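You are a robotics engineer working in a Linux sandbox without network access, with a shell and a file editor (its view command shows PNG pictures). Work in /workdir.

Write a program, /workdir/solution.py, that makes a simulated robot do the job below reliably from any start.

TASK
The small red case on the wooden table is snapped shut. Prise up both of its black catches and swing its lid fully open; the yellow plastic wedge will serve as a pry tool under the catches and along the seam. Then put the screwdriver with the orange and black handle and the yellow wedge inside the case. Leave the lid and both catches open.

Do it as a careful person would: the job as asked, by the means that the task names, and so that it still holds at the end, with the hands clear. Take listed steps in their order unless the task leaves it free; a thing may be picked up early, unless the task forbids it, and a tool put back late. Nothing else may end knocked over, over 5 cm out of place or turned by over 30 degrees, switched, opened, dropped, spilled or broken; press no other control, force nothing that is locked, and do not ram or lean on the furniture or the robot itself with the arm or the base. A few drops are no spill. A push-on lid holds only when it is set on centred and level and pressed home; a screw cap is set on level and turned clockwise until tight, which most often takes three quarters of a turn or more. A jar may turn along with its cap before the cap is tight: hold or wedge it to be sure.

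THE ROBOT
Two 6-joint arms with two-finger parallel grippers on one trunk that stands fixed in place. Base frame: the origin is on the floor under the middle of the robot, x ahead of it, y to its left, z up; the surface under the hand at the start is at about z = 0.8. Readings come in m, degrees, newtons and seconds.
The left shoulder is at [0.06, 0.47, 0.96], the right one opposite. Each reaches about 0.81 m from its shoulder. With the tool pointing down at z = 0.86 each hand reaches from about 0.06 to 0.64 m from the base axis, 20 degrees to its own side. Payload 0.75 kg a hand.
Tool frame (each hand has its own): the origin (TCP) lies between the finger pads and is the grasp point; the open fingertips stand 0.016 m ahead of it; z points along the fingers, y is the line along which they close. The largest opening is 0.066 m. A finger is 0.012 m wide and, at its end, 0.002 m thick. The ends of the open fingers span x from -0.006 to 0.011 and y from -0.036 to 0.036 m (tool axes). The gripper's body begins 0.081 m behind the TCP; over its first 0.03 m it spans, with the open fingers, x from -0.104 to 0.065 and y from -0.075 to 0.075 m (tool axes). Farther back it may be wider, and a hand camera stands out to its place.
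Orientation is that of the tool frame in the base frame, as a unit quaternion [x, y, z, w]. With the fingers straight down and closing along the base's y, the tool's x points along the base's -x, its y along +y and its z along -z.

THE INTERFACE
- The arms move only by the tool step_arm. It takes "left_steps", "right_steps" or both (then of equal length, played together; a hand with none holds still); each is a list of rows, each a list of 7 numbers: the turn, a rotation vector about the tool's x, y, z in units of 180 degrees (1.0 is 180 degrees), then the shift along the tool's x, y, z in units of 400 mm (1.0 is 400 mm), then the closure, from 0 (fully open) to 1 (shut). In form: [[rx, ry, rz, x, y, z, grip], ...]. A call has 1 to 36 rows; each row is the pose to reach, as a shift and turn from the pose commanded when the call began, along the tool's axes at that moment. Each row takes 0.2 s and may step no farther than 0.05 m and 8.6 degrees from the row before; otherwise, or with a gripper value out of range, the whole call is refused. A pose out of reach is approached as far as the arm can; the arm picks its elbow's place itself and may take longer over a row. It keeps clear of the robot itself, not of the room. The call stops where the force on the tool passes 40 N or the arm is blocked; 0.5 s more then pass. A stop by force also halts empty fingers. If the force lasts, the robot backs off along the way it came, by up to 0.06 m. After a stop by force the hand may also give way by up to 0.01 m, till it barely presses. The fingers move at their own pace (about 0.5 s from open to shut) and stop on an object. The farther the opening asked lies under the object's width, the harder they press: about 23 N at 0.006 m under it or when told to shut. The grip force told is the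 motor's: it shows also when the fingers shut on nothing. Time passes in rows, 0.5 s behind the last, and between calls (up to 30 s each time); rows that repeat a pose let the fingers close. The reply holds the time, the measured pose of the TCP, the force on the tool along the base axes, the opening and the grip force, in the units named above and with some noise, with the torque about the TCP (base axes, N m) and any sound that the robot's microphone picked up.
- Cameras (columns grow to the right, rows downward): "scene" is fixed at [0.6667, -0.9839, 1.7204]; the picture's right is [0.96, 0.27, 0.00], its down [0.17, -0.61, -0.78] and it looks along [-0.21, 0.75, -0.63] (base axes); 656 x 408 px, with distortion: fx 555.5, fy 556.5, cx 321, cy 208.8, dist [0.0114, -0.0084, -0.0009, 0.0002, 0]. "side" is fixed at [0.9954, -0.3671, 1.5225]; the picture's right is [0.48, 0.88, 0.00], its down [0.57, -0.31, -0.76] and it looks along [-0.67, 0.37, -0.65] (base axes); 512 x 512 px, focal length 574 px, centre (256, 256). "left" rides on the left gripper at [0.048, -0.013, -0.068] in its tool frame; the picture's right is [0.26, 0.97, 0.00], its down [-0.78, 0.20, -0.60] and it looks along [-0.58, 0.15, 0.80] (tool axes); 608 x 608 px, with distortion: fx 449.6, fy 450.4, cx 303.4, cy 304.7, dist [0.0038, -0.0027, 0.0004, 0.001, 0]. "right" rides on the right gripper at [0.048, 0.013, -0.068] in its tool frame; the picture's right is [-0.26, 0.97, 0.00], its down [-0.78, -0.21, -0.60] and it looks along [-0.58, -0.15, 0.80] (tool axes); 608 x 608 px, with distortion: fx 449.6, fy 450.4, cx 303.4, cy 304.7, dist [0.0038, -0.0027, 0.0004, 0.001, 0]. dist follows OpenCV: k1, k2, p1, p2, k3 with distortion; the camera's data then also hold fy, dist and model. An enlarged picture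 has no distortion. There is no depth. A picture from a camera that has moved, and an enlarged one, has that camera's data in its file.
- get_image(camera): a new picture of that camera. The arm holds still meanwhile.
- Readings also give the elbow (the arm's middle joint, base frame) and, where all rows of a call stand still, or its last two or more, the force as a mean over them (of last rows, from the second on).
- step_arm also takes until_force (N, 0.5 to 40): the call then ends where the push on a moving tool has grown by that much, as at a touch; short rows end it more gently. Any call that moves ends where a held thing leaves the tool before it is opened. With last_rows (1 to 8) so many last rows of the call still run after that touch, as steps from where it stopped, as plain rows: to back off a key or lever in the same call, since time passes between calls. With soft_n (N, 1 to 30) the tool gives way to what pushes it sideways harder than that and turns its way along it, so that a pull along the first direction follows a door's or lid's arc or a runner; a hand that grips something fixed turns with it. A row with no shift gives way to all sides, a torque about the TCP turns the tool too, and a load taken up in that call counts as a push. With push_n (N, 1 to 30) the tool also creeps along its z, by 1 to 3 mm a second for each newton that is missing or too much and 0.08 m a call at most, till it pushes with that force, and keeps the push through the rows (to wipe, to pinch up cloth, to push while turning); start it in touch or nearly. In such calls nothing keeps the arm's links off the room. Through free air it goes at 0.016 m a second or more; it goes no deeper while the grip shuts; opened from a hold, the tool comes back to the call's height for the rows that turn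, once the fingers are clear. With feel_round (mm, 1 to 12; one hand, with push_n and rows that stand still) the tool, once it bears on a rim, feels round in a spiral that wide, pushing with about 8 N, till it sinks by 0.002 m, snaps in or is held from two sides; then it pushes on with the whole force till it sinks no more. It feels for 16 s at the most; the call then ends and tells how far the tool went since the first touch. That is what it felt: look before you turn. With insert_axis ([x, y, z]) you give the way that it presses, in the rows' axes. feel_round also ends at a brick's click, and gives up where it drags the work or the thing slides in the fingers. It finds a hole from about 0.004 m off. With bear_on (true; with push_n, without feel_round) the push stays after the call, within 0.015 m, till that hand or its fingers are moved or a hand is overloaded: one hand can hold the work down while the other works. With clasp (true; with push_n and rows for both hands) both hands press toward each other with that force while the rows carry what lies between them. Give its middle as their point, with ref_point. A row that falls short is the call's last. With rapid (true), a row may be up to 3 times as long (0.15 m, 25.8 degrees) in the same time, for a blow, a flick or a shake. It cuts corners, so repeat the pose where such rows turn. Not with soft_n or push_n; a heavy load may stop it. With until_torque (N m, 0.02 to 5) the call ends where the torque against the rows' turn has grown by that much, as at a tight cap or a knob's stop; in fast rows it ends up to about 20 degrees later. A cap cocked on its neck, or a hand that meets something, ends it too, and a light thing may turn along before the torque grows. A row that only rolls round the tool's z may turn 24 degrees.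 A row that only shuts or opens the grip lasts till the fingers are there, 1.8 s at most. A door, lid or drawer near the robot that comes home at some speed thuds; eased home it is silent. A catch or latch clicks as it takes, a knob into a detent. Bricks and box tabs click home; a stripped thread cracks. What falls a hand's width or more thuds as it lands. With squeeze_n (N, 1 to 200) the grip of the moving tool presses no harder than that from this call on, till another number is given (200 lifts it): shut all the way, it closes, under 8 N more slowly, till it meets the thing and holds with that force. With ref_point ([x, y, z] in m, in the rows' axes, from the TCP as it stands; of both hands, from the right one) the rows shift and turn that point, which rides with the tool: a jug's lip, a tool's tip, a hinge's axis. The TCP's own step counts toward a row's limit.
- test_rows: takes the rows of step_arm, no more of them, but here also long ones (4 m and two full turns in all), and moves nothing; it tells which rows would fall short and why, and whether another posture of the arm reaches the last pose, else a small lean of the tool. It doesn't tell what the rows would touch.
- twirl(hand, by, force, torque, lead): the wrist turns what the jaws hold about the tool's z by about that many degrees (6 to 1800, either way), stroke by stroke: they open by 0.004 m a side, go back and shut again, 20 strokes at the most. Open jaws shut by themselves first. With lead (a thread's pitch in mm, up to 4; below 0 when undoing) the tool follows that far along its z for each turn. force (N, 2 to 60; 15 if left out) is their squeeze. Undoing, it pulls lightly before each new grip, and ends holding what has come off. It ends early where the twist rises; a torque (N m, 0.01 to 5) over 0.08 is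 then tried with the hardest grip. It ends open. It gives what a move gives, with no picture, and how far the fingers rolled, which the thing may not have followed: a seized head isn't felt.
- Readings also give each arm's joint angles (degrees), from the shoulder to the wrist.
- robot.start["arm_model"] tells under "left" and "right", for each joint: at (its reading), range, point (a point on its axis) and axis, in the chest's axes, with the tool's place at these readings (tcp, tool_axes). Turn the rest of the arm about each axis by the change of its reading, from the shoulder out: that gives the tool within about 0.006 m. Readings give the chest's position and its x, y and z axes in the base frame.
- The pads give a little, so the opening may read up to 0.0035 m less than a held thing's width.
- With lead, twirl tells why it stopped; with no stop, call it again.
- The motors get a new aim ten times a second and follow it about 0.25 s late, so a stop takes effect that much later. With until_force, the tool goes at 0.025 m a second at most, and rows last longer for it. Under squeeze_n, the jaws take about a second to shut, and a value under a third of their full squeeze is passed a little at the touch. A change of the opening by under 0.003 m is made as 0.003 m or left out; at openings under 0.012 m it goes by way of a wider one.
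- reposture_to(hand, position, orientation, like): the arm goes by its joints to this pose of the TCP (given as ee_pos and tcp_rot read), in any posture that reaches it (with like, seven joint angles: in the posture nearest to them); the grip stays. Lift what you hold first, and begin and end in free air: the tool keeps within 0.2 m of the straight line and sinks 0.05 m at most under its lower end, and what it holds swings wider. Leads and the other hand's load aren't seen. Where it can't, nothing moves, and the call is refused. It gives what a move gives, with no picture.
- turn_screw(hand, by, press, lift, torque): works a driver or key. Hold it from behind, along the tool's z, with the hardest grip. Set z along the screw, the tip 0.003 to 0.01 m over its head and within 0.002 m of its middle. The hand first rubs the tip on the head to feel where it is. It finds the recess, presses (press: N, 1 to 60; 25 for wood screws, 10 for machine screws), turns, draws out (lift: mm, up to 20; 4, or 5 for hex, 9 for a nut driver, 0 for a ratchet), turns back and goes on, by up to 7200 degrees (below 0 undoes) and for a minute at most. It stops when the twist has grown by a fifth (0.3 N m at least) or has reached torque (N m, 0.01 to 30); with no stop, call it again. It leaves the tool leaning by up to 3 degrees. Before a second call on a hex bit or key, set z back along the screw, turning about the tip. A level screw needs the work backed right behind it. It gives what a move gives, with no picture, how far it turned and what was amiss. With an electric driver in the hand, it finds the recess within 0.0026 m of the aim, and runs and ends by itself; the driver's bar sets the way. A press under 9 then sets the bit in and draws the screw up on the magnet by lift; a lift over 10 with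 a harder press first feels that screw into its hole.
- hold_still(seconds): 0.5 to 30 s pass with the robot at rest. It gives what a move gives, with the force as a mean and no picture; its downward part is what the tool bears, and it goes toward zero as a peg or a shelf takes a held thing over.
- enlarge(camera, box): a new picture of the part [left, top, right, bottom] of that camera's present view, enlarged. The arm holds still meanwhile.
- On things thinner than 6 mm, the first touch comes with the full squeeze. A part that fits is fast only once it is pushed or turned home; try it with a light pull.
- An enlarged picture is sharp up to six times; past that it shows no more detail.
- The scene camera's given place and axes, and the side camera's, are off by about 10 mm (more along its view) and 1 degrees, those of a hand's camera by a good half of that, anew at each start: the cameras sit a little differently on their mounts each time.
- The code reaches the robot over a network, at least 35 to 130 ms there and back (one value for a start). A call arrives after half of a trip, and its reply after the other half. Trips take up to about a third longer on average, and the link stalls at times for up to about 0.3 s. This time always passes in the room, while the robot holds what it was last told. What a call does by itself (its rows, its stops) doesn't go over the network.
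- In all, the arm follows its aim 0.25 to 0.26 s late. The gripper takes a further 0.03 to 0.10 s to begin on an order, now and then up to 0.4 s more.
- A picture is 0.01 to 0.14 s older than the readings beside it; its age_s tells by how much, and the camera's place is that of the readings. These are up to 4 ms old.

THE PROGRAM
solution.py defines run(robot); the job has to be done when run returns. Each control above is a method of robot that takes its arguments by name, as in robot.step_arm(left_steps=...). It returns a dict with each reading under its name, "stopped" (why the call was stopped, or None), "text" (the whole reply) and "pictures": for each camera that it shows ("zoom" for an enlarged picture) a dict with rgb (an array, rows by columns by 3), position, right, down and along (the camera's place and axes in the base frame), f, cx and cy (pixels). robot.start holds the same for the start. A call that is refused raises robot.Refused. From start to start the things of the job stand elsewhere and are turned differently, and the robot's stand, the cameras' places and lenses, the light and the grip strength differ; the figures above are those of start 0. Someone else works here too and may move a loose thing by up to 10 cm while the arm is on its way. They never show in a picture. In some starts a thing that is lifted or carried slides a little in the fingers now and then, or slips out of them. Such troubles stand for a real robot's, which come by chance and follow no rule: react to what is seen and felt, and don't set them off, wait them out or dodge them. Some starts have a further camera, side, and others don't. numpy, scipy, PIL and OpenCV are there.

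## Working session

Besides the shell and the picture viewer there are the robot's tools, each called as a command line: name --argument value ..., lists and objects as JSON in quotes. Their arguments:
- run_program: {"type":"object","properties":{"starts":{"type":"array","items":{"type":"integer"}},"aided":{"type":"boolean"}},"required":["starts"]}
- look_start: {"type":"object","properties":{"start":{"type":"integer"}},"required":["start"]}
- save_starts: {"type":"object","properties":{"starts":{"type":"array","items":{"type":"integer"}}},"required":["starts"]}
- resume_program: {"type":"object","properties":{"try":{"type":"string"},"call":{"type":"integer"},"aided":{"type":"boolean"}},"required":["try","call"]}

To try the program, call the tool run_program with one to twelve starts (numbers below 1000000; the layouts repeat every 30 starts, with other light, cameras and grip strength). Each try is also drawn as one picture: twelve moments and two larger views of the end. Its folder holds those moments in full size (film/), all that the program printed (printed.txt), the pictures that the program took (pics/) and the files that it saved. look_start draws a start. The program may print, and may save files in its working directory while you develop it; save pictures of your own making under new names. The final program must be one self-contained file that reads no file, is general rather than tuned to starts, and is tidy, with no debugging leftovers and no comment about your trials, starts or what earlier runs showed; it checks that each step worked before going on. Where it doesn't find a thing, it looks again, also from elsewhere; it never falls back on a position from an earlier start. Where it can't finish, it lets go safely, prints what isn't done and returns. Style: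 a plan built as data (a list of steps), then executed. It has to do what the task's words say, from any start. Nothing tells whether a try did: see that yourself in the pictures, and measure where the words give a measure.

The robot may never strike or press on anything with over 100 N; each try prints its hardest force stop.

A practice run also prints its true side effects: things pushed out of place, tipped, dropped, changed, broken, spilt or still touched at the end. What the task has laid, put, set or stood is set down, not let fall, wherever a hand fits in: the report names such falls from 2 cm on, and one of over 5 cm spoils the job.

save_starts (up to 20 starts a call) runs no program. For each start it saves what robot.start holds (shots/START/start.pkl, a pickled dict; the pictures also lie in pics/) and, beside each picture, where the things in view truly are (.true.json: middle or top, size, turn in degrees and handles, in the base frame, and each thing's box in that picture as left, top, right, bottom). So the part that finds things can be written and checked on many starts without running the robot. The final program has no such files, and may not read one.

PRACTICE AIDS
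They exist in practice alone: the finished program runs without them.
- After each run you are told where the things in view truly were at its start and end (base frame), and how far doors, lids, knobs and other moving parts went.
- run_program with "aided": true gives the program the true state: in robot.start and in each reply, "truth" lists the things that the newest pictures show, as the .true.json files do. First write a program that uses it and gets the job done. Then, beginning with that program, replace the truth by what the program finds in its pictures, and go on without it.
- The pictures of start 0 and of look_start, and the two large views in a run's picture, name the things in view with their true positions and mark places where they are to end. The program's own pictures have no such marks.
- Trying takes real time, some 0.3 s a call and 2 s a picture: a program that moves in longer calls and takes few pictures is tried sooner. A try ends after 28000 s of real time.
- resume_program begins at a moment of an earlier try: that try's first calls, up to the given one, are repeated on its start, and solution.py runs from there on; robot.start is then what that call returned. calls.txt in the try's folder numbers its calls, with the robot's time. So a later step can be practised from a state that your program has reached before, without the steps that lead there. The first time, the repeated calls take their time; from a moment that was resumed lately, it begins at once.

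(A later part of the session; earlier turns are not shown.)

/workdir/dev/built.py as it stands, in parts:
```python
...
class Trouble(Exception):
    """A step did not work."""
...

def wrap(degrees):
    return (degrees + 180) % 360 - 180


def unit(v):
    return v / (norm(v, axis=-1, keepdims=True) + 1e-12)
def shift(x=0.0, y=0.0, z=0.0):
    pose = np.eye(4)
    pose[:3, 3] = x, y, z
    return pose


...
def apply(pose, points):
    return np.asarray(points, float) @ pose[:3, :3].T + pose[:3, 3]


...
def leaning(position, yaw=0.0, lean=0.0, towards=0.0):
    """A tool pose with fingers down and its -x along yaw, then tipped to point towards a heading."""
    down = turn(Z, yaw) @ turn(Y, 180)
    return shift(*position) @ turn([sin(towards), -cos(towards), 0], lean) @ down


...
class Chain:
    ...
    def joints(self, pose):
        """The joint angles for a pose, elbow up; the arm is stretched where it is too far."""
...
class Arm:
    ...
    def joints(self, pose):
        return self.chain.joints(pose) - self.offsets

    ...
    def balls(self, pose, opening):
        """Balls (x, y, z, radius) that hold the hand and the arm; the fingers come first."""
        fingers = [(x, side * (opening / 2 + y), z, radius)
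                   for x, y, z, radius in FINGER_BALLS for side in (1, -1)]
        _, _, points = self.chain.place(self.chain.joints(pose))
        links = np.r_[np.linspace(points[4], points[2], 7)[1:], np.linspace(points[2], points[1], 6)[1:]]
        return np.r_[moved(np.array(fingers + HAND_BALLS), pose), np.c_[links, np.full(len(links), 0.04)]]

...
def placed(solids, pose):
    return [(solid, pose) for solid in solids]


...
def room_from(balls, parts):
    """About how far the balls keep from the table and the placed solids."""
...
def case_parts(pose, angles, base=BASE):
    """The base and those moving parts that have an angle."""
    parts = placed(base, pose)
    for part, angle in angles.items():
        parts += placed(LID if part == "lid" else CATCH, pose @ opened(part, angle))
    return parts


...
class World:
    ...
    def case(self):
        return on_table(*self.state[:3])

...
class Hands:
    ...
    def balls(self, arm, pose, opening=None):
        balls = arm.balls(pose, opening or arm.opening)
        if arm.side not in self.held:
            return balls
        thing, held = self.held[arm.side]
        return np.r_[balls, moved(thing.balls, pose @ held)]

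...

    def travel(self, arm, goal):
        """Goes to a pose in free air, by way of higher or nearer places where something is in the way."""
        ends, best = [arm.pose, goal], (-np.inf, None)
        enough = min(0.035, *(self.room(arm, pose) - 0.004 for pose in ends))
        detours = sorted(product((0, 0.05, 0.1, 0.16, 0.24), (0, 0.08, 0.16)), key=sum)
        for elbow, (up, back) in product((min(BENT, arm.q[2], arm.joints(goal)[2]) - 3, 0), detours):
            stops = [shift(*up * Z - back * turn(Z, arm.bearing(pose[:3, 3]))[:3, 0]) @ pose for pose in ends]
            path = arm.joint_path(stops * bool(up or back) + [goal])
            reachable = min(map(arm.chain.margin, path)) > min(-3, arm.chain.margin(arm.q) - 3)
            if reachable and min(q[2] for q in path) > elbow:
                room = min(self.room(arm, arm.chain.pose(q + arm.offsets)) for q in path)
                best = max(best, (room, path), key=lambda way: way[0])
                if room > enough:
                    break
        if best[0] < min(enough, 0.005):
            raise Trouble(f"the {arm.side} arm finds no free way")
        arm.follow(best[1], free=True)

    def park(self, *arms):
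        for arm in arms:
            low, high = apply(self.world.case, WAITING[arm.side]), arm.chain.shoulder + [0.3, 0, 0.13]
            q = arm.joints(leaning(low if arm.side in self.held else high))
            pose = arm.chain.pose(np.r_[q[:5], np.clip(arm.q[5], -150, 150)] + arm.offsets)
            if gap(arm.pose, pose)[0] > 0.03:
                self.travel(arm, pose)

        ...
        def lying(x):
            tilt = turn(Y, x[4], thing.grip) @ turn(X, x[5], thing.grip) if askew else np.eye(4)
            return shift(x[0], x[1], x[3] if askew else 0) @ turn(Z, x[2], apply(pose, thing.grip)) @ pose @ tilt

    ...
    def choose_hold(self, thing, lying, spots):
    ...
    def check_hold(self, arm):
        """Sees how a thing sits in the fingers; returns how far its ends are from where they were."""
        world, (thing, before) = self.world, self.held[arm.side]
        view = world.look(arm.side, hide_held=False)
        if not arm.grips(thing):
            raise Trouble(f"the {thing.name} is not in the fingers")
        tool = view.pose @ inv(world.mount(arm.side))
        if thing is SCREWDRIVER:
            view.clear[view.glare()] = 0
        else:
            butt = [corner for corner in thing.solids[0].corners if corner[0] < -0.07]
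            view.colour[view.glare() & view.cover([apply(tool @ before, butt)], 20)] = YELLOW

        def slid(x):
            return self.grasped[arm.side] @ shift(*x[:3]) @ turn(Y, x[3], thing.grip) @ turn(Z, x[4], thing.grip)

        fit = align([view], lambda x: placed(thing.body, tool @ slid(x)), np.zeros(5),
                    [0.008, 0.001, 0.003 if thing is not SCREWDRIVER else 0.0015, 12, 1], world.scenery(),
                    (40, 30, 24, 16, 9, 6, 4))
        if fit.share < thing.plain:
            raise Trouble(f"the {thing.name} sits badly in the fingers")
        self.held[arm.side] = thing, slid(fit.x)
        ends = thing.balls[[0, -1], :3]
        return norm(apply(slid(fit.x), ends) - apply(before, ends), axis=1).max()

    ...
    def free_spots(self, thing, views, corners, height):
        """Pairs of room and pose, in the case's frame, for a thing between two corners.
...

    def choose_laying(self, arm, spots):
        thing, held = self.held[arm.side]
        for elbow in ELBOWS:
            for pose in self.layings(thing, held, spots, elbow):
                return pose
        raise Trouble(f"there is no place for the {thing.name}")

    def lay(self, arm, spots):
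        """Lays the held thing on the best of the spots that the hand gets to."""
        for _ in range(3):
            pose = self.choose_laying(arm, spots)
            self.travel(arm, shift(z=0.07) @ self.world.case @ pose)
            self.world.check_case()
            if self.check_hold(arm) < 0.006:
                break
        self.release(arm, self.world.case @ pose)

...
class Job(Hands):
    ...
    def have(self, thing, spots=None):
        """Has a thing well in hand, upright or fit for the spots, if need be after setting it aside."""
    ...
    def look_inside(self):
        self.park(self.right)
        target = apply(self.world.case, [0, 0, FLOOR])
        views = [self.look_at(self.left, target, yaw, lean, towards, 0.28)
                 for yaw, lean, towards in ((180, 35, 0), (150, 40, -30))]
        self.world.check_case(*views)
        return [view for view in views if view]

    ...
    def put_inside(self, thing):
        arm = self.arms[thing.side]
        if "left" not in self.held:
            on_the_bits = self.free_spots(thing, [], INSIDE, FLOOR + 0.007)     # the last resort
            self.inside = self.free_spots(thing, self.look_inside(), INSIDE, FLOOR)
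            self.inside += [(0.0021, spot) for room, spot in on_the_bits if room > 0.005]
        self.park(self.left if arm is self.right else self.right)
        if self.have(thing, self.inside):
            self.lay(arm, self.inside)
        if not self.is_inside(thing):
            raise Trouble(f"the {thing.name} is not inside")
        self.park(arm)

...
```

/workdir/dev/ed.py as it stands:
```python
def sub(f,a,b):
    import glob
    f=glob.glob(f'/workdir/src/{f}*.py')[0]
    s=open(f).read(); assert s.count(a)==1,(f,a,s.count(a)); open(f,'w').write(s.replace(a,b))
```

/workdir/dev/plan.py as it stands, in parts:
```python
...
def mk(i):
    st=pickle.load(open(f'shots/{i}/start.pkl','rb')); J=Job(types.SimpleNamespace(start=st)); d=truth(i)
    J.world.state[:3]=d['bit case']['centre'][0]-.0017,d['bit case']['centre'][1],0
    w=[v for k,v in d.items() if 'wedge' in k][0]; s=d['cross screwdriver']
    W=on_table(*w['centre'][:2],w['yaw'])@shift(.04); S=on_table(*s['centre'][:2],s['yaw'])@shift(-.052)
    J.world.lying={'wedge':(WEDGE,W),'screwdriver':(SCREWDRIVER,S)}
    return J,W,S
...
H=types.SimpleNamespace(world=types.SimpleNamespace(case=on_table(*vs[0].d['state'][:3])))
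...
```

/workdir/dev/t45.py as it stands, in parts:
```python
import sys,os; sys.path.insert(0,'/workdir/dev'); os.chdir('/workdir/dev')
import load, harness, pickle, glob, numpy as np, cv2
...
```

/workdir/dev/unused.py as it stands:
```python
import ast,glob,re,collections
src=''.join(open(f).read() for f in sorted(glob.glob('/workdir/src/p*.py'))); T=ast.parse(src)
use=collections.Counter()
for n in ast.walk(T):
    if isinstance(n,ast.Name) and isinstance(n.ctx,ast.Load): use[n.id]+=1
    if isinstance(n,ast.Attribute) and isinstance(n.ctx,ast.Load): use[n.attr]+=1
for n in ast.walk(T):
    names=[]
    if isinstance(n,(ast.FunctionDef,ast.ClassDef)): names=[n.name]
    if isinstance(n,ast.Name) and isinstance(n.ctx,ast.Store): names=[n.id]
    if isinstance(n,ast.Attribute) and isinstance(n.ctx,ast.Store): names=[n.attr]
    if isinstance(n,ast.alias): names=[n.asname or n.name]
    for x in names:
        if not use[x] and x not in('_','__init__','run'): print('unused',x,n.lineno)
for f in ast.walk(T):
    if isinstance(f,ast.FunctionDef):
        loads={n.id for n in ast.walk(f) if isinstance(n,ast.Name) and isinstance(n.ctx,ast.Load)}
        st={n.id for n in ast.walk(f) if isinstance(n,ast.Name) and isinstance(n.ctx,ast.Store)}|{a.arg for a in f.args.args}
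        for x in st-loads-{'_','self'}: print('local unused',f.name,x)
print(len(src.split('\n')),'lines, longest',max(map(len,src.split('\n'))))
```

```bash
cd /workdir && cat > dev/e1.py <<'E'
import sys; sys.path.insert(0,'/workdir/dev')
from ed import sub
sub('p1','''def wrap(degrees):
    return (degrees + 180) % 360 - 180


''','')
sub('p6','''    def travel(self, arm, goal):''','''    def high_enough(self, arm, ends):
        """Whether a screwdriver carried between two poses would clear the case even if its tip sank."""
        if arm.side != SCREWDRIVER.side or arm.side not in self.held:
            return True
        way = np.linspace(*map(arm.chain.joints, ends), 9)
        return min(self.balls(arm, arm.chain.pose(q))[:, 2].min() for q in way) > TABLE + 0.112

    def travel(self, arm, goal):''')
sub('p6','''            if reachable and min(q[2] for q in path) > elbow:''','''            if reachable and min(q[2] for q in path) > elbow and self.high_enough(arm, stops):''')
sub('p6','''            q = arm.joints(leaning(low if arm.side in self.held else high))''',
'''            q = arm.joints(leaning(low if arm.side in self.held and arm.joints(leaning(low))[2] > 35 else high))''')
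sub('p6','''        if fit.share < thing.plain:
            raise Trouble(f"the {thing.name} sits badly''','''        if fit.share < (0.2 if thing is SCREWDRIVER else thing.plain):      # orange is faint before red
            raise Trouble(f"the {thing.name} sits badly''')
sub('p6','''    def choose_laying(self, arm, spots):
        thing, held = self.held[arm.side]
        for elbow in ELBOWS:''','''    def choose_laying(self, arm, *choices):
        thing, held = self.held[arm.side]
        for spots, elbow in product(choices, ELBOWS):''')
sub('p6','''    def lay(self, arm, spots):
        """Lays the held thing on the best of the spots that the hand gets to."""
        for _ in range(3):
            pose = self.choose_laying(arm, spots)''','''    def lay(self, arm, *choices):
        """Lays the held thing on the best spot that the hand gets to, from the first list that has one."""
        for _ in range(3):
            pose = self.choose_laying(arm, *choices)''')
sub('p7','''            on_the_bits = self.free_spots(thing, [], INSIDE, FLOOR + 0.007)     # the last resort
            self.inside = self.free_spots(thing, self.look_inside(), INSIDE, FLOOR)
            self.inside += [(0.0021, spot) for room, spot in on_the_bits if room > 0.005]
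        self.park(self.left if arm is self.right else self.right)
        if self.have(thing, self.inside):
            self.lay(arm, self.inside)''','''            self.inside = self.free_spots(thing, self.look_inside(), INSIDE, FLOOR)
        on_the_bits = self.free_spots(thing, [], INSIDE, FLOOR + 0.007)         # the last resort
        self.park(self.left if arm is self.right else self.right)
        if self.have(thing, self.inside) or self.have(thing, on_the_bits):
            self.lay(arm, self.inside, on_the_bits)''')
E
python dev/e1.py; python dev/unused.py; cat dev/plan.py | head -50; grep -n "wrap(" dev/*.py | head
```

```text
1595 lines, longest 119
from load import *
import types
def truth(i):
    T=json.load(open(f'shots/{i}/pics/000_scene.true.json')); T=T if isinstance(T,list) else T['things']
    return {t['name']:t for t in T}
def mk(i):
    st=pickle.load(open(f'shots/{i}/start.pkl','rb')); J=Job(types.SimpleNamespace(start=st)); d=truth(i)
    J.world.state[:3]=d['bit case']['centre'][0]-.0017,d['bit case']['centre'][1],0
    w=[v for k,v in d.items() if 'wedge' in k][0]; s=d['cross screwdriver']
    W=on_table(*w['centre'][:2],w['yaw'])@shift(.04); S=on_table(*s['centre'][:2],s['yaw'])@shift(-.052)
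    J.world.lying={'wedge':(WEDGE,W),'screwdriver':(SCREWDRIVER,S)}
    return J,W,S
def desc(T):
    z=T[:3,2]; return f"lean{np.degrees(np.arccos(-z[2])):.0f}"
vs=[getview(f'runs/019_start6/views/{c}_left.pkl') for c in (140,142)]
H=types.SimpleNamespace(world=types.SimpleNamespace(case=on_table(*vs[0].d['state'][:3])))
if __name__=='__main__':
  for i in range(20):
    J,W,S=mk(i); t0=time.time()
    for v in vs: v.pose=J.world.case@inv(H.world.case)@v.d['view']['pose']
    up=J.choose_hold(WEDGE,W,None)[0] is not None
    J.world.angles=dict(lid=105,left=80,right=80)
    sp=J.free_spots(SCREWDRIVER,vs,INSIDE,FLOOR); hold,held=J.choose_hold(SCREWDRIVER,S,sp); o=''
    if hold is not None:
        J.held['left']=SCREWDRIVER,held; p=J.choose_laying(J.left,sp); o=(apply(p@held,SCREWDRIVER.grip)[:2],round(J.left.joints(J.world.case@p)[2]),desc(S@hold),round(J.left.joints(S@hold)[2]))
    print(i,'upright',up,'screwdriver',o,round(time.time()-t0,1),flush=True)
dev/built.py:36:def wrap(degrees):
dev/e1.py:3:sub('p1','''def wrap(degrees):
dev/t7.py:14:            e=norm(p[:2]-th[name]['centre'][:2])*1000; out.append(f'{sc:.2f} {e:4.0f} {wrap(x[2]-th[name]["yaw"]):4.0f};')
```

```bash
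cd /workdir && cat > dev/t46.py <<'E'
import sys; sys.path.insert(0,'/workdir/dev')
from plan import *
for i in range(20):
    J,W,S=mk(i); a=J.left
    for v in vs: v.pose=J.world.case@inv(H.world.case)@v.d['view']['pose']
    J.world.angles=dict(lid=105,left=80,right=80); J.world.lying.pop('wedge'); J.right.q=J.right.joints(leaning(apply(J.world.case,WAITING['right'])))
    sp=J.free_spots(SCREWDRIVER,vs,INSIDE,FLOOR); hold,held=J.choose_hold(SCREWDRIVER,S,sp); tag=''
    log=[]
    def follow(path,**k):
        P=[a.chain.pose(q) for q in path]; tips=np.array([apply(p@J.held['left'][1],[.155,0,.0085]) for p in P])
        over=np.array([room_from(np.r_[t[:2],.83,0][None],placed(TRAY[1:],J.world.case)+case_parts(J.world.case,dict(left=80,right=80),[])) for t in tips])<.004
        log.append(f"n{len(path)} top {max(p[2,3] for p in P):.3f} tip@wall {tips[over,2].min() if over.any() else 0:.3f} elbow {min(q[2] for q in path):.0f}"); a.q=path[-1]
    a.follow=follow
    def carry(S,hold,held,sp):
        J.world.lying.pop('screwdriver'); J.held['left']=SCREWDRIVER,held; a.q=a.joints(shift(z=.09)@S@hold); a.opening=.032
        p=J.world.case@J.choose_laying(a,sp); J.travel(a,shift(z=.07)@p); return p
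    try:
        if hold is None:
            asp=J.free_spots(SCREWDRIVER,[],BESIDE['left'],0); hold,held=J.choose_hold(SCREWDRIVER,S,asp); p=carry(S,hold,held,asp); S=p@held; del J.held['left']; J.world.lying['screwdriver']=SCREWDRIVER,S
            hold,held=J.choose_hold(SCREWDRIVER,S,sp); tag='aside'
        carry(S,hold,held,sp); q=a.q; J.park(a)
    except Exception as e: tag+=' '+repr(e)
    print(i,tag,log,flush=True)
E
timeout 560 python dev/t46.py
```

```text
0 aside ['n36 top 0.960 tip@wall 0.000 elbow 55', 'n15 top 0.971 tip@wall 0.948 elbow 52', 'n18 top 1.010 tip@wall 0.000 elbow 58']
1  ['n37 top 0.961 tip@wall 0.000 elbow 55', 'n8 top 0.960 tip@wall 0.931 elbow 48']
2  ['n24 top 1.010 tip@wall 0.921 elbow 50', 'n9 top 0.960 tip@wall 0.921 elbow 58']
3  ['n32 top 0.960 tip@wall 0.937 elbow 58', 'n18 top 1.010 tip@wall 0.946 elbow 61']
4  ['n19 top 0.992 tip@wall 0.969 elbow 52', 'n20 top 1.010 tip@wall 0.903 elbow 46']
5  ['n21 top 0.960 tip@wall 0.951 elbow 61', 'n9 top 0.960 tip@wall 0.898 elbow 55']
6  ['n23 top 0.978 tip@wall 0.000 elbow 53', 'n15 top 0.960 tip@wall 0.000 elbow 58']
7  ['n26 top 0.969 tip@wall 0.938 elbow 52', 'n16 top 0.960 tip@wall 0.000 elbow 56']
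8  ['n19 top 0.960 tip@wall 0.951 elbow 54', 'n15 top 0.960 tip@wall 0.000 elbow 58']
9  ['n39 top 1.011 tip@wall 1.000 elbow 58', 'n8 top 0.960 tip@wall 0.925 elbow 52']
10  ['n17 top 0.960 tip@wall 0.000 elbow 61', 'n9 top 0.960 tip@wall 0.898 elbow 55']
11  ['n32 top 1.010 tip@wall 0.926 elbow 58', 'n8 top 0.960 tip@wall 0.921 elbow 52']
12  ['n21 top 0.960 tip@wall 0.954 elbow 54', 'n16 top 0.960 tip@wall 0.000 elbow 58']
13  ['n25 top 1.010 tip@wall 0.000 elbow 58', 'n18 top 1.010 tip@wall 0.000 elbow 58']
14  ['n27 top 0.965 tip@wall 0.935 elbow 53', 'n16 top 0.960 tip@wall 0.000 elbow 58']
15  ['n23 top 1.010 tip@wall 0.921 elbow 50', 'n8 top 0.960 tip@wall 0.922 elbow 58']
16 aside ['n38 top 1.010 tip@wall 0.000 elbow 57', 'n16 top 0.972 tip@wall 0.947 elbow 49', 'n18 top 1.010 tip@wall 0.000 elbow 54']
17  ['n34 top 0.960 tip@wall 0.913 elbow 51', 'n16 top 0.960 tip@wall 0.000 elbow 56']
18  ['n24 top 1.010 tip@wall 0.945 elbow 56', 'n18 top 1.010 tip@wall 0.000 elbow 56']
19  ['n29 top 1.010 tip@wall 0.934 elbow 54', 'n16 top 0.960 tip@wall 0.921 elbow 58']
```

```bash
cd /workdir && cp -r src dev/src_032 && cat solution.py
```

```text
import sys; sys.path.insert(0,'/workdir/dev')
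import harness
def run(robot):
    harness.run(robot)
```

run_program --starts '[240,256,251,217,242,243,246,249,250,252,255,258]' --aided true

```text
start 240: the program ran to its end; ended at 514 s after 259 calls; force stops 0; side effects: none; picture: runs/032_start240/film.png
truly, at the start (base frame, m): bit case left catch middle [0.413, 0.058, 0.852], turned to -0.0 degrees (shut 0.0, open 80.0); bit case right catch middle [0.413, -0.097, 0.852], turned to -0.0 degrees (shut 0.0, open 80.0); bit case lid middle [0.513, -0.02, 0.856], turned to -0.0 degrees (shut 0.0, open 105.0); cross screwdriver middle [0.535, 0.223, 0.815], turned 175.0 degrees; tile wedge middle [0.48, -0.31, 0.807], turned -7.0 degrees; bit case middle [0.513, -0.02, 0.821], turned -90.0 degrees
truly, at the end (base frame, m): bit case left catch middle [0.387, 0.054, 0.828], turned to 80.0 degrees (shut 0.0, open 80.0); bit case right catch middle [0.391, -0.101, 0.828], turned to 80.0 degrees (shut 0.0, open 80.0); bit case lid middle [0.655, -0.017, 0.935], turned to 105.0 degrees (shut 0.0, open 105.0); cross screwdriver middle [0.584, -0.011, 0.82], turned -82.0 degrees; bit case inside top [0.519, -0.02, 0.805], turned -89.0 degrees; tile wedge middle [0.526, -0.105, 0.812], turned 21.0 degrees; hammer middle [0.373, -0.47, 0.816], turned -90.0 degrees; cotton rag middle [0.59, -0.449, 0.801], its own corners [[0.473, -0.334, 0.801], [0.471, -0.567, 0.801], [0.709, -0.565, 0.801], [0.707, -0.331, 0.801]], 99% lying open; tape measure middle [0.33, -0.73, 0.833], turned -90.0 degrees
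truly, parts that move: bit case left catch turns from 0 (shut) to 80 (open) degrees: -0 at the start, -0 to 80 on the way, 80 at the end; bit case right catch turns from 0 (shut) to 80 (open) degrees: -0 at the start, -0 to 80 on the way, 80 at the end; bit case lid turns from 0 (shut) to 105 (open) degrees: -0 at the start, -0 to 105 on the way, 105 at the end

start 256: the program ran to its end; ended at 507 s after 241 calls; force stops 0; side effects: none; picture: runs/032_start256/film.png
truly, at the start (base frame, m): bit case left catch middle [0.421, 0.058, 0.852], turned to -0.0 degrees (shut 0.0, open 80.0); bit case right catch middle [0.421, -0.097, 0.852], turned to -0.0 degrees (shut 0.0, open 80.0); bit case lid middle [0.521, -0.02, 0.856], turned to -0.0 degrees (shut 0.0, open 105.0); cross screwdriver middle [0.605, 0.217, 0.815], turned 162.0 degrees; tile wedge middle [0.524, -0.202, 0.807], turned 162.0 degrees; bit case middle [0.521, -0.02, 0.821], turned -90.0 degrees
truly, at the end (base frame, m): bit case left catch middle [0.396, 0.053, 0.828], turned to 80.0 degrees (shut 0.0, open 80.0); bit case right catch middle [0.399, -0.102, 0.828], turned to 80.0 degrees (shut 0.0, open 80.0); bit case lid middle [0.663, -0.019, 0.935], turned to 105.0 degrees (shut 0.0, open 105.0); cross screwdriver middle [0.589, -0.017, 0.82], turned -84.0 degrees; bit case inside top [0.528, -0.022, 0.805], turned -89.0 degrees; tile wedge middle [0.546, -0.095, 0.812], turned -139.0 degrees; hammer middle [0.381, -0.47, 0.816], turned -90.0 degrees; tape measure middle [0.33, -0.73, 0.833], turned -90.0 degrees; cotton rag middle [0.59, -0.449, 0.801], its own corners [[0.473, -0.334, 0.801], [0.471, -0.567, 0.801], [0.709, -0.565, 0.801], [0.707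, -0.331, 0.801]], 99% lying open
truly, parts that move: bit case left catch turns from 0 (shut) to 80 (open) degrees: -0 at the start, -0 to 80 on the way, 80 at the end; bit case right catch turns from 0 (shut) to 80 (open) degrees: -0 at the start, -0 to 80 on the way, 80 at the end; bit case lid turns from 0 (shut) to 105 (open) degrees: -0 at the start, -0 to 105 on the way, 105 at the end

start 251: the program ran to its end; ended at 470 s after 224 calls; force stops 0; side effects: none; picture: runs/032_start251/film.png
truly, at the start (base frame, m): bit case left catch middle [0.42, 0.105, 0.852], turned to -0.0 degrees (shut 0.0, open 80.0); bit case right catch middle [0.42, -0.05, 0.852], turned to -0.0 degrees (shut 0.0, open 80.0); bit case lid middle [0.52, 0.027, 0.856], turned to -0.0 degrees (shut 0.0, open 105.0); cross screwdriver middle [0.47, 0.276, 0.815], turned 170.0 degrees; tile wedge middle [0.313, -0.158, 0.807], turned 125.0 degrees; bit case middle [0.52, 0.027, 0.821], turned -90.0 degrees
truly, at the end (base frame, m): bit case left catch middle [0.394, 0.097, 0.828], turned to 80.0 degrees (shut 0.0, open 80.0); bit case right catch middle [0.401, -0.058, 0.828], turned to 80.0 degrees (shut 0.0, open 80.0); bit case lid middle [0.663, 0.031, 0.935], turned to 105.0 degrees (shut 0.0, open 105.0); cross screwdriver middle [0.595, 0.033, 0.82], turned -81.0 degrees; bit case inside top [0.527, 0.025, 0.805], turned -87.0 degrees; tile wedge middle [0.53, -0.048, 0.812], turned -114.0 degrees; hammer middle [0.38, -0.423, 0.816], turned -90.0 degrees; tape measure middle [0.38, -0.73, 0.833], turned -90.0 degrees; cotton rag middle [0.64, -0.449, 0.801], its own corners [[0.523, -0.334, 0.801], [0.521, -0.567, 0.801], [0.759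, -0.565, 0.801], [0.757, -0.331, 0.801]], 99% lying open
truly, parts that move: bit case left catch turns from 0 (shut) to 80 (open) degrees: -0 at the start, -0 to 80 on the way, 80 at the end; bit case right catch turns from 0 (shut) to 80 (open) degrees: -0 at the start, -0 to 80 on the way, 80 at the end; bit case lid turns from 0 (shut) to 105 (open) degrees: -0 at the start, -0 to 105 on the way, 105 at the end
!! 161: Could not put the screwdriver inside: the screwdriver is not where it was

start 217: the program ran to its end; ended at 467 s after 232 calls; force stops 0; side effects: none; picture: runs/032_start217/film.png
truly, at the start (base frame, m): bit case left catch middle [0.328, 0.058, 0.852], turned to -0.0 degrees (shut 0.0, open 80.0); bit case right catch middle [0.328, -0.097, 0.852], turned to -0.0 degrees (shut 0.0, open 80.0); bit case lid middle [0.428, -0.02, 0.856], turned to -0.0 degrees (shut 0.0, open 105.0); cross screwdriver middle [0.298, 0.225, 0.815], turned -153.0 degrees; tile wedge middle [0.271, -0.165, 0.807], turned -37.0 degrees; bit case middle [0.428, -0.02, 0.821], turned -90.0 degrees
truly, at the end (base frame, m): bit case left catch middle [0.3, 0.058, 0.828], turned to 80.0 degrees (shut 0.0, open 80.0); bit case right catch middle [0.3, -0.097, 0.828], turned to 80.0 degrees (shut 0.0, open 80.0); bit case lid middle [0.566, -0.018, 0.935], turned to 105.0 degrees (shut 0.0, open 105.0); cross screwdriver middle [0.484, -0.016, 0.82], turned -88.0 degrees; bit case inside top [0.43, -0.019, 0.805], turned -90.0 degrees; tile wedge middle [0.445, -0.087, 0.812], turned 60.0 degrees; hammer middle [0.288, -0.47, 0.816], turned -90.0 degrees; cotton rag middle [0.59, -0.449, 0.801], its own corners [[0.473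, -0.334, 0.801], [0.471, -0.567, 0.801], [0.709, -0.565, 0.801], [0.707, -0.331, 0.801]], 99% lying open; tape measure middle [0.33, -0.73, 0.833], turned -90.0 degrees
truly, parts that move: bit case left catch turns from 0 (shut) to 80 (open) degrees: -0 at the start, -0 to 80 on the way, 80 at the end; bit case right catch turns from 0 (shut) to 80 (open) degrees: -0 at the start, -0 to 80 on the way, 80 at the end; bit case lid turns from 0 (shut) to 105 (open) degrees: -0 at the start, -0 to 105 on the way, 105 at the end

start 242: the program ran to its end; ended at 518 s after 243 calls; force stops 0; side effects: none; picture: runs/032_start242/film.png
truly, at the start (base frame, m): bit case left catch middle [0.42, 0.124, 0.852], turned to -0.0 degrees (shut 0.0, open 80.0); bit case right catch middle [0.42, -0.031, 0.852], turned to -0.0 degrees (shut 0.0, open 80.0); bit case lid middle [0.52, 0.046, 0.856], turned to -0.0 degrees (shut 0.0, open 105.0); cross screwdriver middle [0.363, 0.267, 0.815], turned 173.0 degrees; tile wedge middle [0.576, -0.19, 0.807], turned 63.0 degrees; bit case middle [0.52, 0.046, 0.821], turned -90.0 degrees
truly, at the end (base frame, m): bit case left catch middle [0.397, 0.115, 0.828], turned to 80.0 degrees (shut 0.0, open 80.0); bit case right catch middle [0.405, -0.04, 0.828], turned to 80.0 degrees (shut 0.0, open 80.0); bit case lid middle [0.666, 0.052, 0.935], turned to 105.0 degrees (shut 0.0, open 105.0); cross screwdriver middle [0.599, 0.036, 0.82], turned -82.0 degrees; bit case inside top [0.531, 0.044, 0.805], turned -87.0 degrees; tile wedge middle [0.552, -0.022, 0.812], turned -123.0 degrees; hammer middle [0.38, -0.404, 0.816], turned -90.0 degrees; tape measure middle [0.38, -0.73, 0.833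], turned -90.0 degrees; cotton rag middle [0.64, -0.449, 0.801], its own corners [[0.523, -0.334, 0.801], [0.521, -0.567, 0.801], [0.759, -0.565, 0.801], [0.757, -0.331, 0.801]], 99% lying open
truly, parts that move: bit case left catch turns from 0 (shut) to 80 (open) degrees: -0 at the start, -0 to 80 on the way, 80 at the end; bit case right catch turns from 0 (shut) to 80 (open) degrees: -0 at the start, -0 to 80 on the way, 80 at the end; bit case lid turns from 0 (shut) to 105 (open) degrees: -0 at the start, -0 to 105 on the way, 105 at the end

start 243: the program ran to its end; ended at 472 s after 215 calls; force stops 0; side effects: none; picture: runs/032_start243/film.png
truly, at the start (base frame, m): bit case left catch middle [0.37, 0.018, 0.852], turned to -0.0 degrees (shut 0.0, open 80.0); bit case right catch middle [0.37, -0.137, 0.852], turned to -0.0 degrees (shut 0.0, open 80.0); bit case lid middle [0.47, -0.06, 0.856], turned to -0.0 degrees (shut 0.0, open 105.0); cross screwdriver middle [0.336, 0.206, 0.815], turned 59.0 degrees; tile wedge middle [0.442, -0.394, 0.807], turned 83.0 degrees; bit case middle [0.47, -0.06, 0.821], turned -90.0 degrees
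truly, at the end (base frame, m): bit case left catch middle [0.345, 0.021, 0.828], turned to 80.0 degrees (shut 0.0, open 80.0); bit case right catch middle [0.345, -0.134, 0.828], turned to 80.0 degrees (shut 0.0, open 80.0); bit case lid middle [0.611, -0.056, 0.935], turned to 105.0 degrees (shut 0.0, open 105.0); cross screwdriver middle [0.539, -0.052, 0.82], turned -86.0 degrees; bit case inside top [0.475, -0.056, 0.805], turned -90.0 degrees; tile wedge middle [0.491, -0.126, 0.812], turned -121.0 degrees; hammer middle [0.33, -0.51, 0.816], turned -90.0 degrees; cotton rag middle [0.59, -0.449, 0.801], its own corners [[0.474, -0.334, 0.801], [0.471, -0.567, 0.801], [0.709, -0.565, 0.801], [0.708, -0.331, 0.801]], 99% lying open; tape measure middle [0.33, -0.73, 0.833], turned -90.0 degrees
truly, parts that move: bit case left catch turns from 0 (shut) to 80 (open) degrees: -0 at the start, -0 to 80 on the way, 80 at the end; bit case right catch turns from 0 (shut) to 80 (open) degrees: -0 at the start, -0 to 80 on the way, 80 at the end; bit case lid turns from 0 (shut) to 105 (open) degrees: -0 at the start, -0 to 105 on the way, 105 at the end

start 246: the program ran to its end; ended at 453 s after 210 calls; force stops 0; side effects: none; picture: runs/032_start246/film.png
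truly, at the start (base frame, m): bit case left catch middle [0.37, 0.086, 0.852], turned to -0.0 degrees (shut 0.0, open 80.0); bit case right catch middle [0.37, -0.069, 0.852], turned to -0.0 degrees (shut 0.0, open 80.0); bit case lid middle [0.47, 0.008, 0.856], turned to -0.0 degrees (shut 0.0, open 105.0); cross screwdriver middle [0.327, 0.207, 0.815], turned -16.0 degrees; tile wedge middle [0.327, -0.179, 0.807], turned 116.0 degrees; bit case middle [0.47, 0.008, 0.821], turned -90.0 degrees
truly, at the end (base frame, m): bit case left catch middle [0.346, 0.082, 0.828], turned to 80.0 degrees (shut 0.0, open 80.0); bit case right catch middle [0.35, -0.073, 0.828], turned to 80.0 degrees (shut 0.0, open 80.0); bit case lid middle [0.613, 0.012, 0.935], turned to 105.0 degrees (shut 0.0, open 105.0); cross screwdriver middle [0.54, 0.016, 0.82], turned -79.0 degrees; bit case inside top [0.478, 0.008, 0.805], turned -88.0 degrees; tile wedge middle [0.482, -0.071, 0.812], turned 31.0 degrees; hammer middle [0.33, -0.442, 0.816], turned -90.0 degrees; cotton rag middle [0.59, -0.499, 0.801], its own corners [[0.473, -0.384, 0.801], [0.471, -0.617, 0.801], [0.709, -0.615, 0.801], [0.707, -0.381, 0.801]], 99% lying open; tape measure middle [0.33, -0.78, 0.833], turned -90.0 degrees
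truly, parts that move: bit case left catch turns from 0 (shut) to 80 (open) degrees: -0 at the start, -0 to 80 on the way, 80 at the end; bit case right catch turns from 0 (shut) to 80 (open) degrees: -0 at the start, -0 to 80 on the way, 80 at the end; bit case lid turns from 0 (shut) to 105 (open) degrees: -0 at the start, -0 to 105 on the way, 105 at the end

start 249: the program ran to its end; ended at 480 s after 216 calls; force stops 0; side effects: none; picture: runs/032_start249/film.png
truly, at the start (base frame, m): bit case left catch middle [0.357, 0.058, 0.852], turned to -0.0 degrees (shut 0.0, open 80.0); bit case right catch middle [0.357, -0.097, 0.852], turned to -0.0 degrees (shut 0.0, open 80.0); bit case lid middle [0.457, -0.02, 0.856], turned to -0.0 degrees (shut 0.0, open 105.0); cross screwdriver middle [0.327, 0.238, 0.815], turned 134.0 degrees; tile wedge middle [0.522, -0.283, 0.807], turned -177.0 degrees; bit case middle [0.457, -0.02, 0.821], turned -90.0 degrees
truly, at the end (base frame, m): bit case left catch middle [0.332, 0.058, 0.828], turned to 80.0 degrees (shut 0.0, open 80.0); bit case right catch middle [0.333, -0.097, 0.828], turned to 80.0 degrees (shut 0.0, open 80.0); bit case lid middle [0.598, -0.017, 0.935], turned to 105.0 degrees (shut 0.0, open 105.0); cross screwdriver middle [0.523, -0.013, 0.82], turned -83.0 degrees; bit case inside top [0.463, -0.018, 0.805], turned -89.0 degrees; tile wedge middle [0.464, -0.101, 0.812], turned 30.0 degrees; hammer middle [0.317, -0.47, 0.816], turned -90.0 degrees; cotton rag middle [0.64, -0.449, 0.801], its own corners [[0.523, -0.334, 0.801], [0.521, -0.567, 0.801], [0.759, -0.565, 0.801], [0.757, -0.331, 0.801]], 99% lying open
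truly, parts that move: bit case left catch turns from 0 (shut) to 80 (open) degrees: -0 at the start, -0 to 80 on the way, 80 at the end; bit case right catch turns from 0 (shut) to 80 (open) degrees: -0 at the start, -0 to 80 on the way, 80 at the end; bit case lid turns from 0 (shut) to 105 (open) degrees: -0 at the start, -0 to 105 on the way, 105 at the end

start 250: the program ran to its end; ended at 488 s after 244 calls; force stops 0; side effects: none; picture: runs/032_start250/film.png
truly, at the start (base frame, m): bit case left catch middle [0.37, 0.119, 0.852], turned to -0.0 degrees (shut 0.0, open 80.0); bit case right catch middle [0.37, -0.036, 0.852], turned to -0.0 degrees (shut 0.0, open 80.0); bit case lid middle [0.47, 0.041, 0.856], turned to -0.0 degrees (shut 0.0, open 105.0); cross screwdriver middle [0.553, 0.254, 0.815], turned -13.0 degrees; tile wedge middle [0.466, -0.207, 0.807], turned -77.0 degrees; bit case middle [0.47, 0.041, 0.821], turned -90.0 degrees
truly, at the end (base frame, m): bit case left catch middle [0.347, 0.116, 0.828], turned to 80.0 degrees (shut 0.0, open 80.0); bit case right catch middle [0.351, -0.039, 0.828], turned to 80.0 degrees (shut 0.0, open 80.0); bit case lid middle [0.614, 0.044, 0.935], turned to 105.0 degrees (shut 0.0, open 105.0); cross screwdriver middle [0.548, 0.031, 0.82], turned -80.0 degrees; bit case inside top [0.479, 0.041, 0.805], turned -89.0 degrees; tile wedge middle [0.502, -0.027, 0.812], turned 63.0 degrees; hammer middle [0.33, -0.409, 0.816], turned -90.0 degrees; cotton rag middle [0.59, -0.449, 0.801], its own corners [[0.473, -0.334, 0.801], [0.471, -0.567, 0.801], [0.709, -0.565, 0.801], [0.707, -0.331, 0.801]], 99% lying open; tape measure middle [0.33, -0.73, 0.833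], turned -90.0 degrees
truly, parts that move: bit case left catch turns from 0 (shut) to 80 (open) degrees: -0 at the start, -0 to 80 on the way, 80 at the end; bit case right catch turns from 0 (shut) to 80 (open) degrees: -0 at the start, -0 to 80 on the way, 80 at the end; bit case lid turns from 0 (shut) to 105 (open) degrees: -0 at the start, -0 to 105 on the way, 105 at the end
!! 178: Could not put the screwdriver inside: the screwdriver is not where it was

start 252: the program ran to its end; ended at 665 s after 314 calls; force stops 0; side effects: none; picture: runs/032_start252/film.png
truly, at the start (base frame, m): bit case left catch middle [0.37, 0.097, 0.852], turned to -0.0 degrees (shut 0.0, open 80.0); bit case right catch middle [0.37, -0.058, 0.852], turned to -0.0 degrees (shut 0.0, open 80.0); bit case lid middle [0.47, 0.019, 0.856], turned to -0.0 degrees (shut 0.0, open 105.0); cross screwdriver middle [0.491, 0.276, 0.815], turned 10.0 degrees; tile wedge middle [0.351, -0.203, 0.807], turned 50.0 degrees; bit case middle [0.47, 0.019, 0.821], turned -90.0 degrees
truly, at the end (base frame, m): bit case left catch middle [0.341, 0.097, 0.828], turned to 80.0 degrees (shut 0.0, open 80.0); bit case right catch middle [0.343, -0.058, 0.828], turned to 80.0 degrees (shut 0.0, open 80.0); bit case lid middle [0.608, 0.022, 0.935], turned to 105.0 degrees (shut 0.0, open 105.0); cross screwdriver middle [0.535, 0.028, 0.82], turned -82.0 degrees; bit case inside top [0.472, 0.021, 0.805], turned -90.0 degrees; tile wedge middle [0.473, -0.06, 0.812], turned 30.0 degrees; hammer middle [0.33, -0.431, 0.816], turned -90.0 degrees; tape measure middle [0.33, -0.73, 0.833], turned -90.0 degrees; cotton rag middle [0.59, -0.449, 0.801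], its own corners [[0.473, -0.334, 0.801], [0.471, -0.567, 0.801], [0.709, -0.565, 0.801], [0.707, -0.331, 0.801]], 99% lying open
truly, parts that move: bit case left catch turns from 0 (shut) to 80 (open) degrees: -0 at the start, -0 to 80 on the way, 80 at the end; bit case right catch turns from 0 (shut) to 80 (open) degrees: -0 at the start, -0 to 80 on the way, 80 at the end; bit case lid turns from 0 (shut) to 105 (open) degrees: -0 at the start, -0 to 105 on the way, 105 at the end
!! 72: Could not prise up the right catch: the wedge has slid too far in the fingers
!! 141: Could not prise up the left catch: the wedge has slid too far in the fingers

start 255: the program ran to its end; ended at 472 s after 216 calls; force stops 0; side effects: none; picture: runs/032_start255/film.png
truly, at the start (base frame, m): bit case left catch middle [0.37, 0.073, 0.852], turned to -0.0 degrees (shut 0.0, open 80.0); bit case right catch middle [0.37, -0.082, 0.852], turned to -0.0 degrees (shut 0.0, open 80.0); bit case lid middle [0.47, -0.005, 0.856], turned to -0.0 degrees (shut 0.0, open 105.0); cross screwdriver middle [0.44, 0.236, 0.815], turned -169.0 degrees; tile wedge middle [0.329, -0.252, 0.807], turned 170.0 degrees; bit case middle [0.47, -0.005, 0.821], turned -90.0 degrees
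truly, at the end (base frame, m): bit case left catch middle [0.345, 0.075, 0.828], turned to 80.0 degrees (shut 0.0, open 80.0); bit case right catch middle [0.346, -0.08, 0.828], turned to 80.0 degrees (shut 0.0, open 80.0); bit case lid middle [0.611, -0.002, 0.935], turned to 105.0 degrees (shut 0.0, open 105.0); cross screwdriver middle [0.542, 0.003, 0.82], turned -85.0 degrees; bit case inside top [0.476, -0.002, 0.805], turned -90.0 degrees; tile wedge middle [0.492, -0.073, 0.812], turned -120.0 degrees; hammer middle [0.33, -0.455, 0.816], turned -90.0 degrees; tape measure middle [0.33, -0.68, 0.833], turned -90.0 degrees; cotton rag middle [0.59, -0.399, 0.801], its own corners [[0.473, -0.284, 0.801], [0.471, -0.517, 0.801], [0.709, -0.515, 0.801], [0.707, -0.281, 0.801]], 99% lying open; cotton rag middle [0.59, -0.701, 0.803], its own corners [[0.478, -0.582, 0.801], [0.474, -0.818, 0.802], [0.709, -0.812, 0.801], [0.706, -0.594, 0.802]], 91% lying open
truly, parts that move: bit case left catch turns from 0 (shut) to 80 (open) degrees: -0 at the start, -0 to 80 on the way, 80 at the end; bit case right catch turns from 0 (shut) to 80 (open) degrees: -0 at the start, -0 to 80 on the way, 80 at the end; bit case lid turns from 0 (shut) to 105 (open) degrees: -0 at the start, -0 to 105 on the way, 105 at the end

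start 258: the program ran to its end; ended at 489 s after 241 calls; force stops 0; side effects: none; picture: runs/032_start258/film.png
truly, at the start (base frame, m): bit case left catch middle [0.418, 0.058, 0.852], turned to -0.0 degrees (shut 0.0, open 80.0); bit case right catch middle [0.418, -0.097, 0.852], turned to -0.0 degrees (shut 0.0, open 80.0); bit case lid middle [0.518, -0.02, 0.856], turned to -0.0 degrees (shut 0.0, open 105.0); cross screwdriver middle [0.338, 0.216, 0.815], turned -134.0 degrees; tile wedge middle [0.316, -0.258, 0.807], turned -59.0 degrees; bit case middle [0.518, -0.02, 0.821], turned -90.0 degrees
truly, at the end (base frame, m): bit case left catch middle [0.391, 0.057, 0.828], turned to 80.0 degrees (shut 0.0, open 80.0); bit case right catch middle [0.392, -0.098, 0.828], turned to 80.0 degrees (shut 0.0, open 80.0); bit case lid middle [0.657, -0.018, 0.935], turned to 105.0 degrees (shut 0.0, open 105.0); cross screwdriver middle [0.587, -0.013, 0.82], turned -84.0 degrees; bit case inside top [0.521, -0.019, 0.805], turned -90.0 degrees; tile wedge middle [0.539, -0.089, 0.812], turned 50.0 degrees; hammer middle [0.378, -0.47, 0.816], turned -90.0 degrees; cotton rag middle [0.59, -0.449, 0.801], its own corners [[0.473, -0.334, 0.801], [0.471, -0.567, 0.801], [0.709, -0.565, 0.801], [0.707, -0.331, 0.801]], 99% lying open; tape measure middle [0.33, -0.73, 0.833], turned -90.0 degrees
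truly, parts that move: bit case left catch turns from 0 (shut) to 80 (open) degrees: -0 at the start, -0 to 80 on the way, 80 at the end; bit case right catch turns from 0 (shut) to 80 (open) degrees: -0 at the start, -0 to 80 on the way, 80 at the end; bit case lid turns from 0 (shut) to 105 (open) degrees: -0 at the start, -0 to 105 on the way, 105 at the end
```

```bash
cd /workdir; grep -E "check_hold left" runs/032_start217/out.txt; echo; grep -E "check_hold right|^!!|^==" runs/032_start252/out.txt | cut -c1-130; echo; grep -E "check_hold right|^!!" runs/031_start212/out.txt | cut -c1-130; echo; grep -h -E "angle (left|right|lid)" runs/032_*/out.txt | awk '{print $2,$3,$4,$5,$6}' | awk '{t=($1=="left")?$3:($1=="right")?$4:$5; print $1,$2,t}' | sed 's/\.[0-9]*//g' | sort | uniq -c | sort -k2,2 -k3,3n | head -50
```

```text
    fit#101 check_hold left@189 found 47 share 0.73 x [0.    0.    0.    2.087 0.59 ]
    fit#104 check_hold left@194 found 27 share 0.46 x [ 0.001  0.    -0.001  1.254  0.472]

== step 0 find the case at call 0, t 0 real 0s
== step 1 calibrate the left arm at call 4, t 0 real 7s
== step 2 calibrate the right arm at call 20, t 38 real 76s
== step 3 clear the way of the catches at call 36, t 79 real 155s
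== step 4 take the wedge at call 42, t 94 real 183s
    fit#32 check_hold right@55 found 104 share 0.95 x [ 0.001 -0.     0.     1.212 -0.765]
== step 5 prise up the right catch at call 56, t 112 real 224s
    fit#33 check_hold right@57 found 104 share 0.95 x [ 0.001 -0.    -0.     1.053 -0.637]
    fit#38 check_hold right@70 found 95 share 1.00 x [ 0.    -0.    -0.007  2.958  0.501]
!! call 72: Could not prise up the right catch: the wedge has slid too far in the fingers ['attempt:1567', 'open_catch:1420', 'pri
    fit#39 check_hold right@77 found 83 share 1.00 x [ 0.001  0.    -0.01   5.121  0.353]
    fit#48 check_hold right@95 found 102 share 0.93 x [-0.001  0.     0.     1.122  0.403]
    fit#53 check_hold right@110 found 94 share 1.00 x [-0.    -0.    -0.001  0.602  0.408]
== step 6 prise up the left catch at call 127, t 281 real 527s
    fit#56 check_hold right@128 found 96 share 1.00 x [-0.001  0.    -0.     0.672  0.314]
    fit#62 check_hold right@139 found 80 share 0.95 x [ 0.001 -0.    -0.006  2.889  0.549]
!! call 141: Could not prise up the left catch: the wedge has slid too far in the fingers ['attempt:1567', 'open_catch:1420', 'pri
    fit#63 check_hold right@146 found 85 share 1.00 x [ 0.001  0.    -0.006  2.212  0.391]
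    fit#72 check_hold right@164 found 101 share 0.94 x [-0.     0.     0.     0.875 -0.006]
    fit#78 check_hold right@179 found 79 share 0.92 x [-0.001 -0.    -0.004  2.635  0.518]
== step 7 swing the lid open at call 195, t 434 real 794s
    fit#88 check_hold right@201 found 94 share 1.00 x [-0.002  0.    -0.009  5.271  0.387]
    fit#97 check_hold right@219 found 102 share 0.94 x [-0.001  0.     0.     0.925  0.049]
    fit#98 check_hold right@222 found 94 share 1.00 x [-0.     0.     0.     1.697  0.01 ]
== step 8 put the screwdriver inside at call 251, t 524 real 962s
== step 9 put the wedge inside at call 283, t 589 real 1074s
    fit#143 check_hold right@291 found 73 share 0.90 x [-0.002 -0.    -0.001  1.128  0.379]
    fit#146 check_hold right@296 found 89 share 0.92 x [-0.002 -0.    -0.004  0.771  0.501]
== step 10 see that all is open and both things are inside at call 304, t 639 real 1153s
== end 11 at call 314, real 1192s

    fit#39 check_hold right@64 found 96 share 0.94 x [ 0.001  0.001  0.002  0.613 -0.192]
    fit#42 check_hold right@69 found 95 share 0.94 x [ 0.001  0.001  0.002  0.629 -0.151]
    fit#51 check_hold right@85 found 106 share 0.93 x [ 0.     0.001  0.001  0.59  -0.092]
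    fit#52 check_hold right@87 found 106 share 0.93 x [ 0.     0.001  0.001  0.497 -0.068]
    fit#57 check_hold right@101 found 94 share 0.94 x [-0.     0.001 -0.004  0.951  0.001]
    fit#60 check_hold right@116 found 104 share 1.00 x [-0.001  0.001 -0.004  0.976 -0.019]
    fit#69 check_hold right@134 found 107 share 0.94 x [0.    0.001 0.001 0.798 0.03 ]
    fit#75 check_hold right@149 found 87 share 0.99 x [ 0.001  0.001 -0.007  2.366 -0.062]
!! call 151: Could not prise up the left catch: the wedge has slid too far in the fingers ['attempt:1565', 'open_catch:1417', 'pri
    fit#76 check_hold right@156 found 104 share 1.00 x [ 0.001  0.001 -0.008  2.484 -0.016]
    fit#85 check_hold right@174 found 106 share 0.94 x [ 0.001  0.001  0.001  0.486 -0.143]
    fit#91 check_hold right@189 found 85 share 0.96 x [ 0.002  0.001 -0.004  1.394 -0.073]
    fit#102 check_hold right@208 found 106 share 1.00 x [ 0.003  0.001 -0.006  2.373 -0.038]
    fit#111 check_hold right@226 found 106 share 0.94 x [ 0.001  0.001  0.001  0.668 -0.119]
    fit#112 check_hold right@230 found 92 share 0.93 x [ 0.001  0.001 -0.001  1.465 -0.057]
    fit#152 check_hold right@295 found 74 share 0.90 x [-0.001  0.001 -0.002  1.332 -0.137]
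    fit#155 check_hold right@300 found 84 share 1.00 x [-0.002  0.001 -0.005  1.415  0.08 ]

      7 left 0 L0
      6 left 2 L0
      1 left 72 L80
      8 left 75 L80
     11 left 77 L80
     28 left 80 L80
     24 lid 0 lid0
      3 lid 101 lid105
     45 lid 105 lid105
     13 right 0 R0
      2 right 67 R80
      1 right 72 R80
      2 right 75 R80
      7 right 77 R80
     36 right 80 R80
```

```bash
cd /workdir && cat src/p*.py > solution.py && cp solution.py dev/final_033.py && python -c "import solution; print(len(solution.PLAN))" && python dev/unused.py && grep -n -E "open\(|pickle|truth|harness|TODO|print\(" solution.py; grep -n "#" solution.py | grep -v -- "------" | cut -c1-150
```

```text
11
1595 lines, longest 119
1570:                print(f"Could not {name}: {trouble}")
1592:            print("Not done:", ", ".join(name for name, *_ in PLAN[done:]))
1594:    print("The case is open, with the screwdriver and the wedge inside.")
168:    STIFFNESS = np.array([2.8, 2.5, 4.5, 1.0, 1.7, 0.4])    # N m of friction per degree of lag
169:    FIRMER = np.array([1.0, 1.55, 1.55, 1.2, 1.2, 1.0])     # how much stiffer against a load
174:        self.offsets = np.zeros(6)                          # true less read joint angles
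175:        self.friction = np.array([[0.3, 2.0, 1.5, 0.12, 0.4, 0.07],         # while a joint rises
176:                                  [-0.3, -3.2, -2.0, -0.12, -0.4, -0.07]])  # and while it falls
327:# Colours as red less green and green less blue, both over brightness, and as darkness.
379:# The case's frame lies on the table under its middle, with x from the catches to the hinge.
399:# A thing's frame lies on the ground under it, with x towards its tip. `body` is what shows from
400:# afar. It is taken at `grip`, which the fingertips pass by `depth`, and is `width` wide there.
401:# `balls` (x, y, z, radius) hold it. The hand may lean about its length by up to `roll`. From close
402:# by, a share `plain` of its outline shows at the least.
711:        self.held = {}                                      # hand: a thing and its pose in the tool
712:        self.lying = {}                                     # name: a thing and its pose
853:# How bent the elbow should stay: a straighter arm is less exact, and its friction reads as a large force.
854:# With each of the ever smaller demands goes how much room a laid thing should have.
857:# Where a loaded hand waits, in the case's frame: low over the table.
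860:Find = namedtuple("Find", "share thing pose")               # how well a thing fits the pictures, and where
870:        self.grasped = {}                                   # hand: its thing's pose in it when taken
871:        self.came_from = {}                                 # name: where the thing was first taken
1136:        if fit.share < (0.2 if thing is SCREWDRIVER else thing.plain):      # orange is faint before red
1214:# Views for calibration: the tool's yaw, lean and its heading (both from the arm's bearing), distance.
1217:INSIDE = np.array([[-0.088, -0.119], [0.09, 0.12]])         # corners in the case's frame
1227:        self.inside = []                                    # free spots in the case
1228:        self.aside = {}                                     # hand that is setting a thing aside: free spots
1521:        on_the_bits = self.free_spots(thing, [], INSIDE, FLOOR + 0.007)         # the last resort
```

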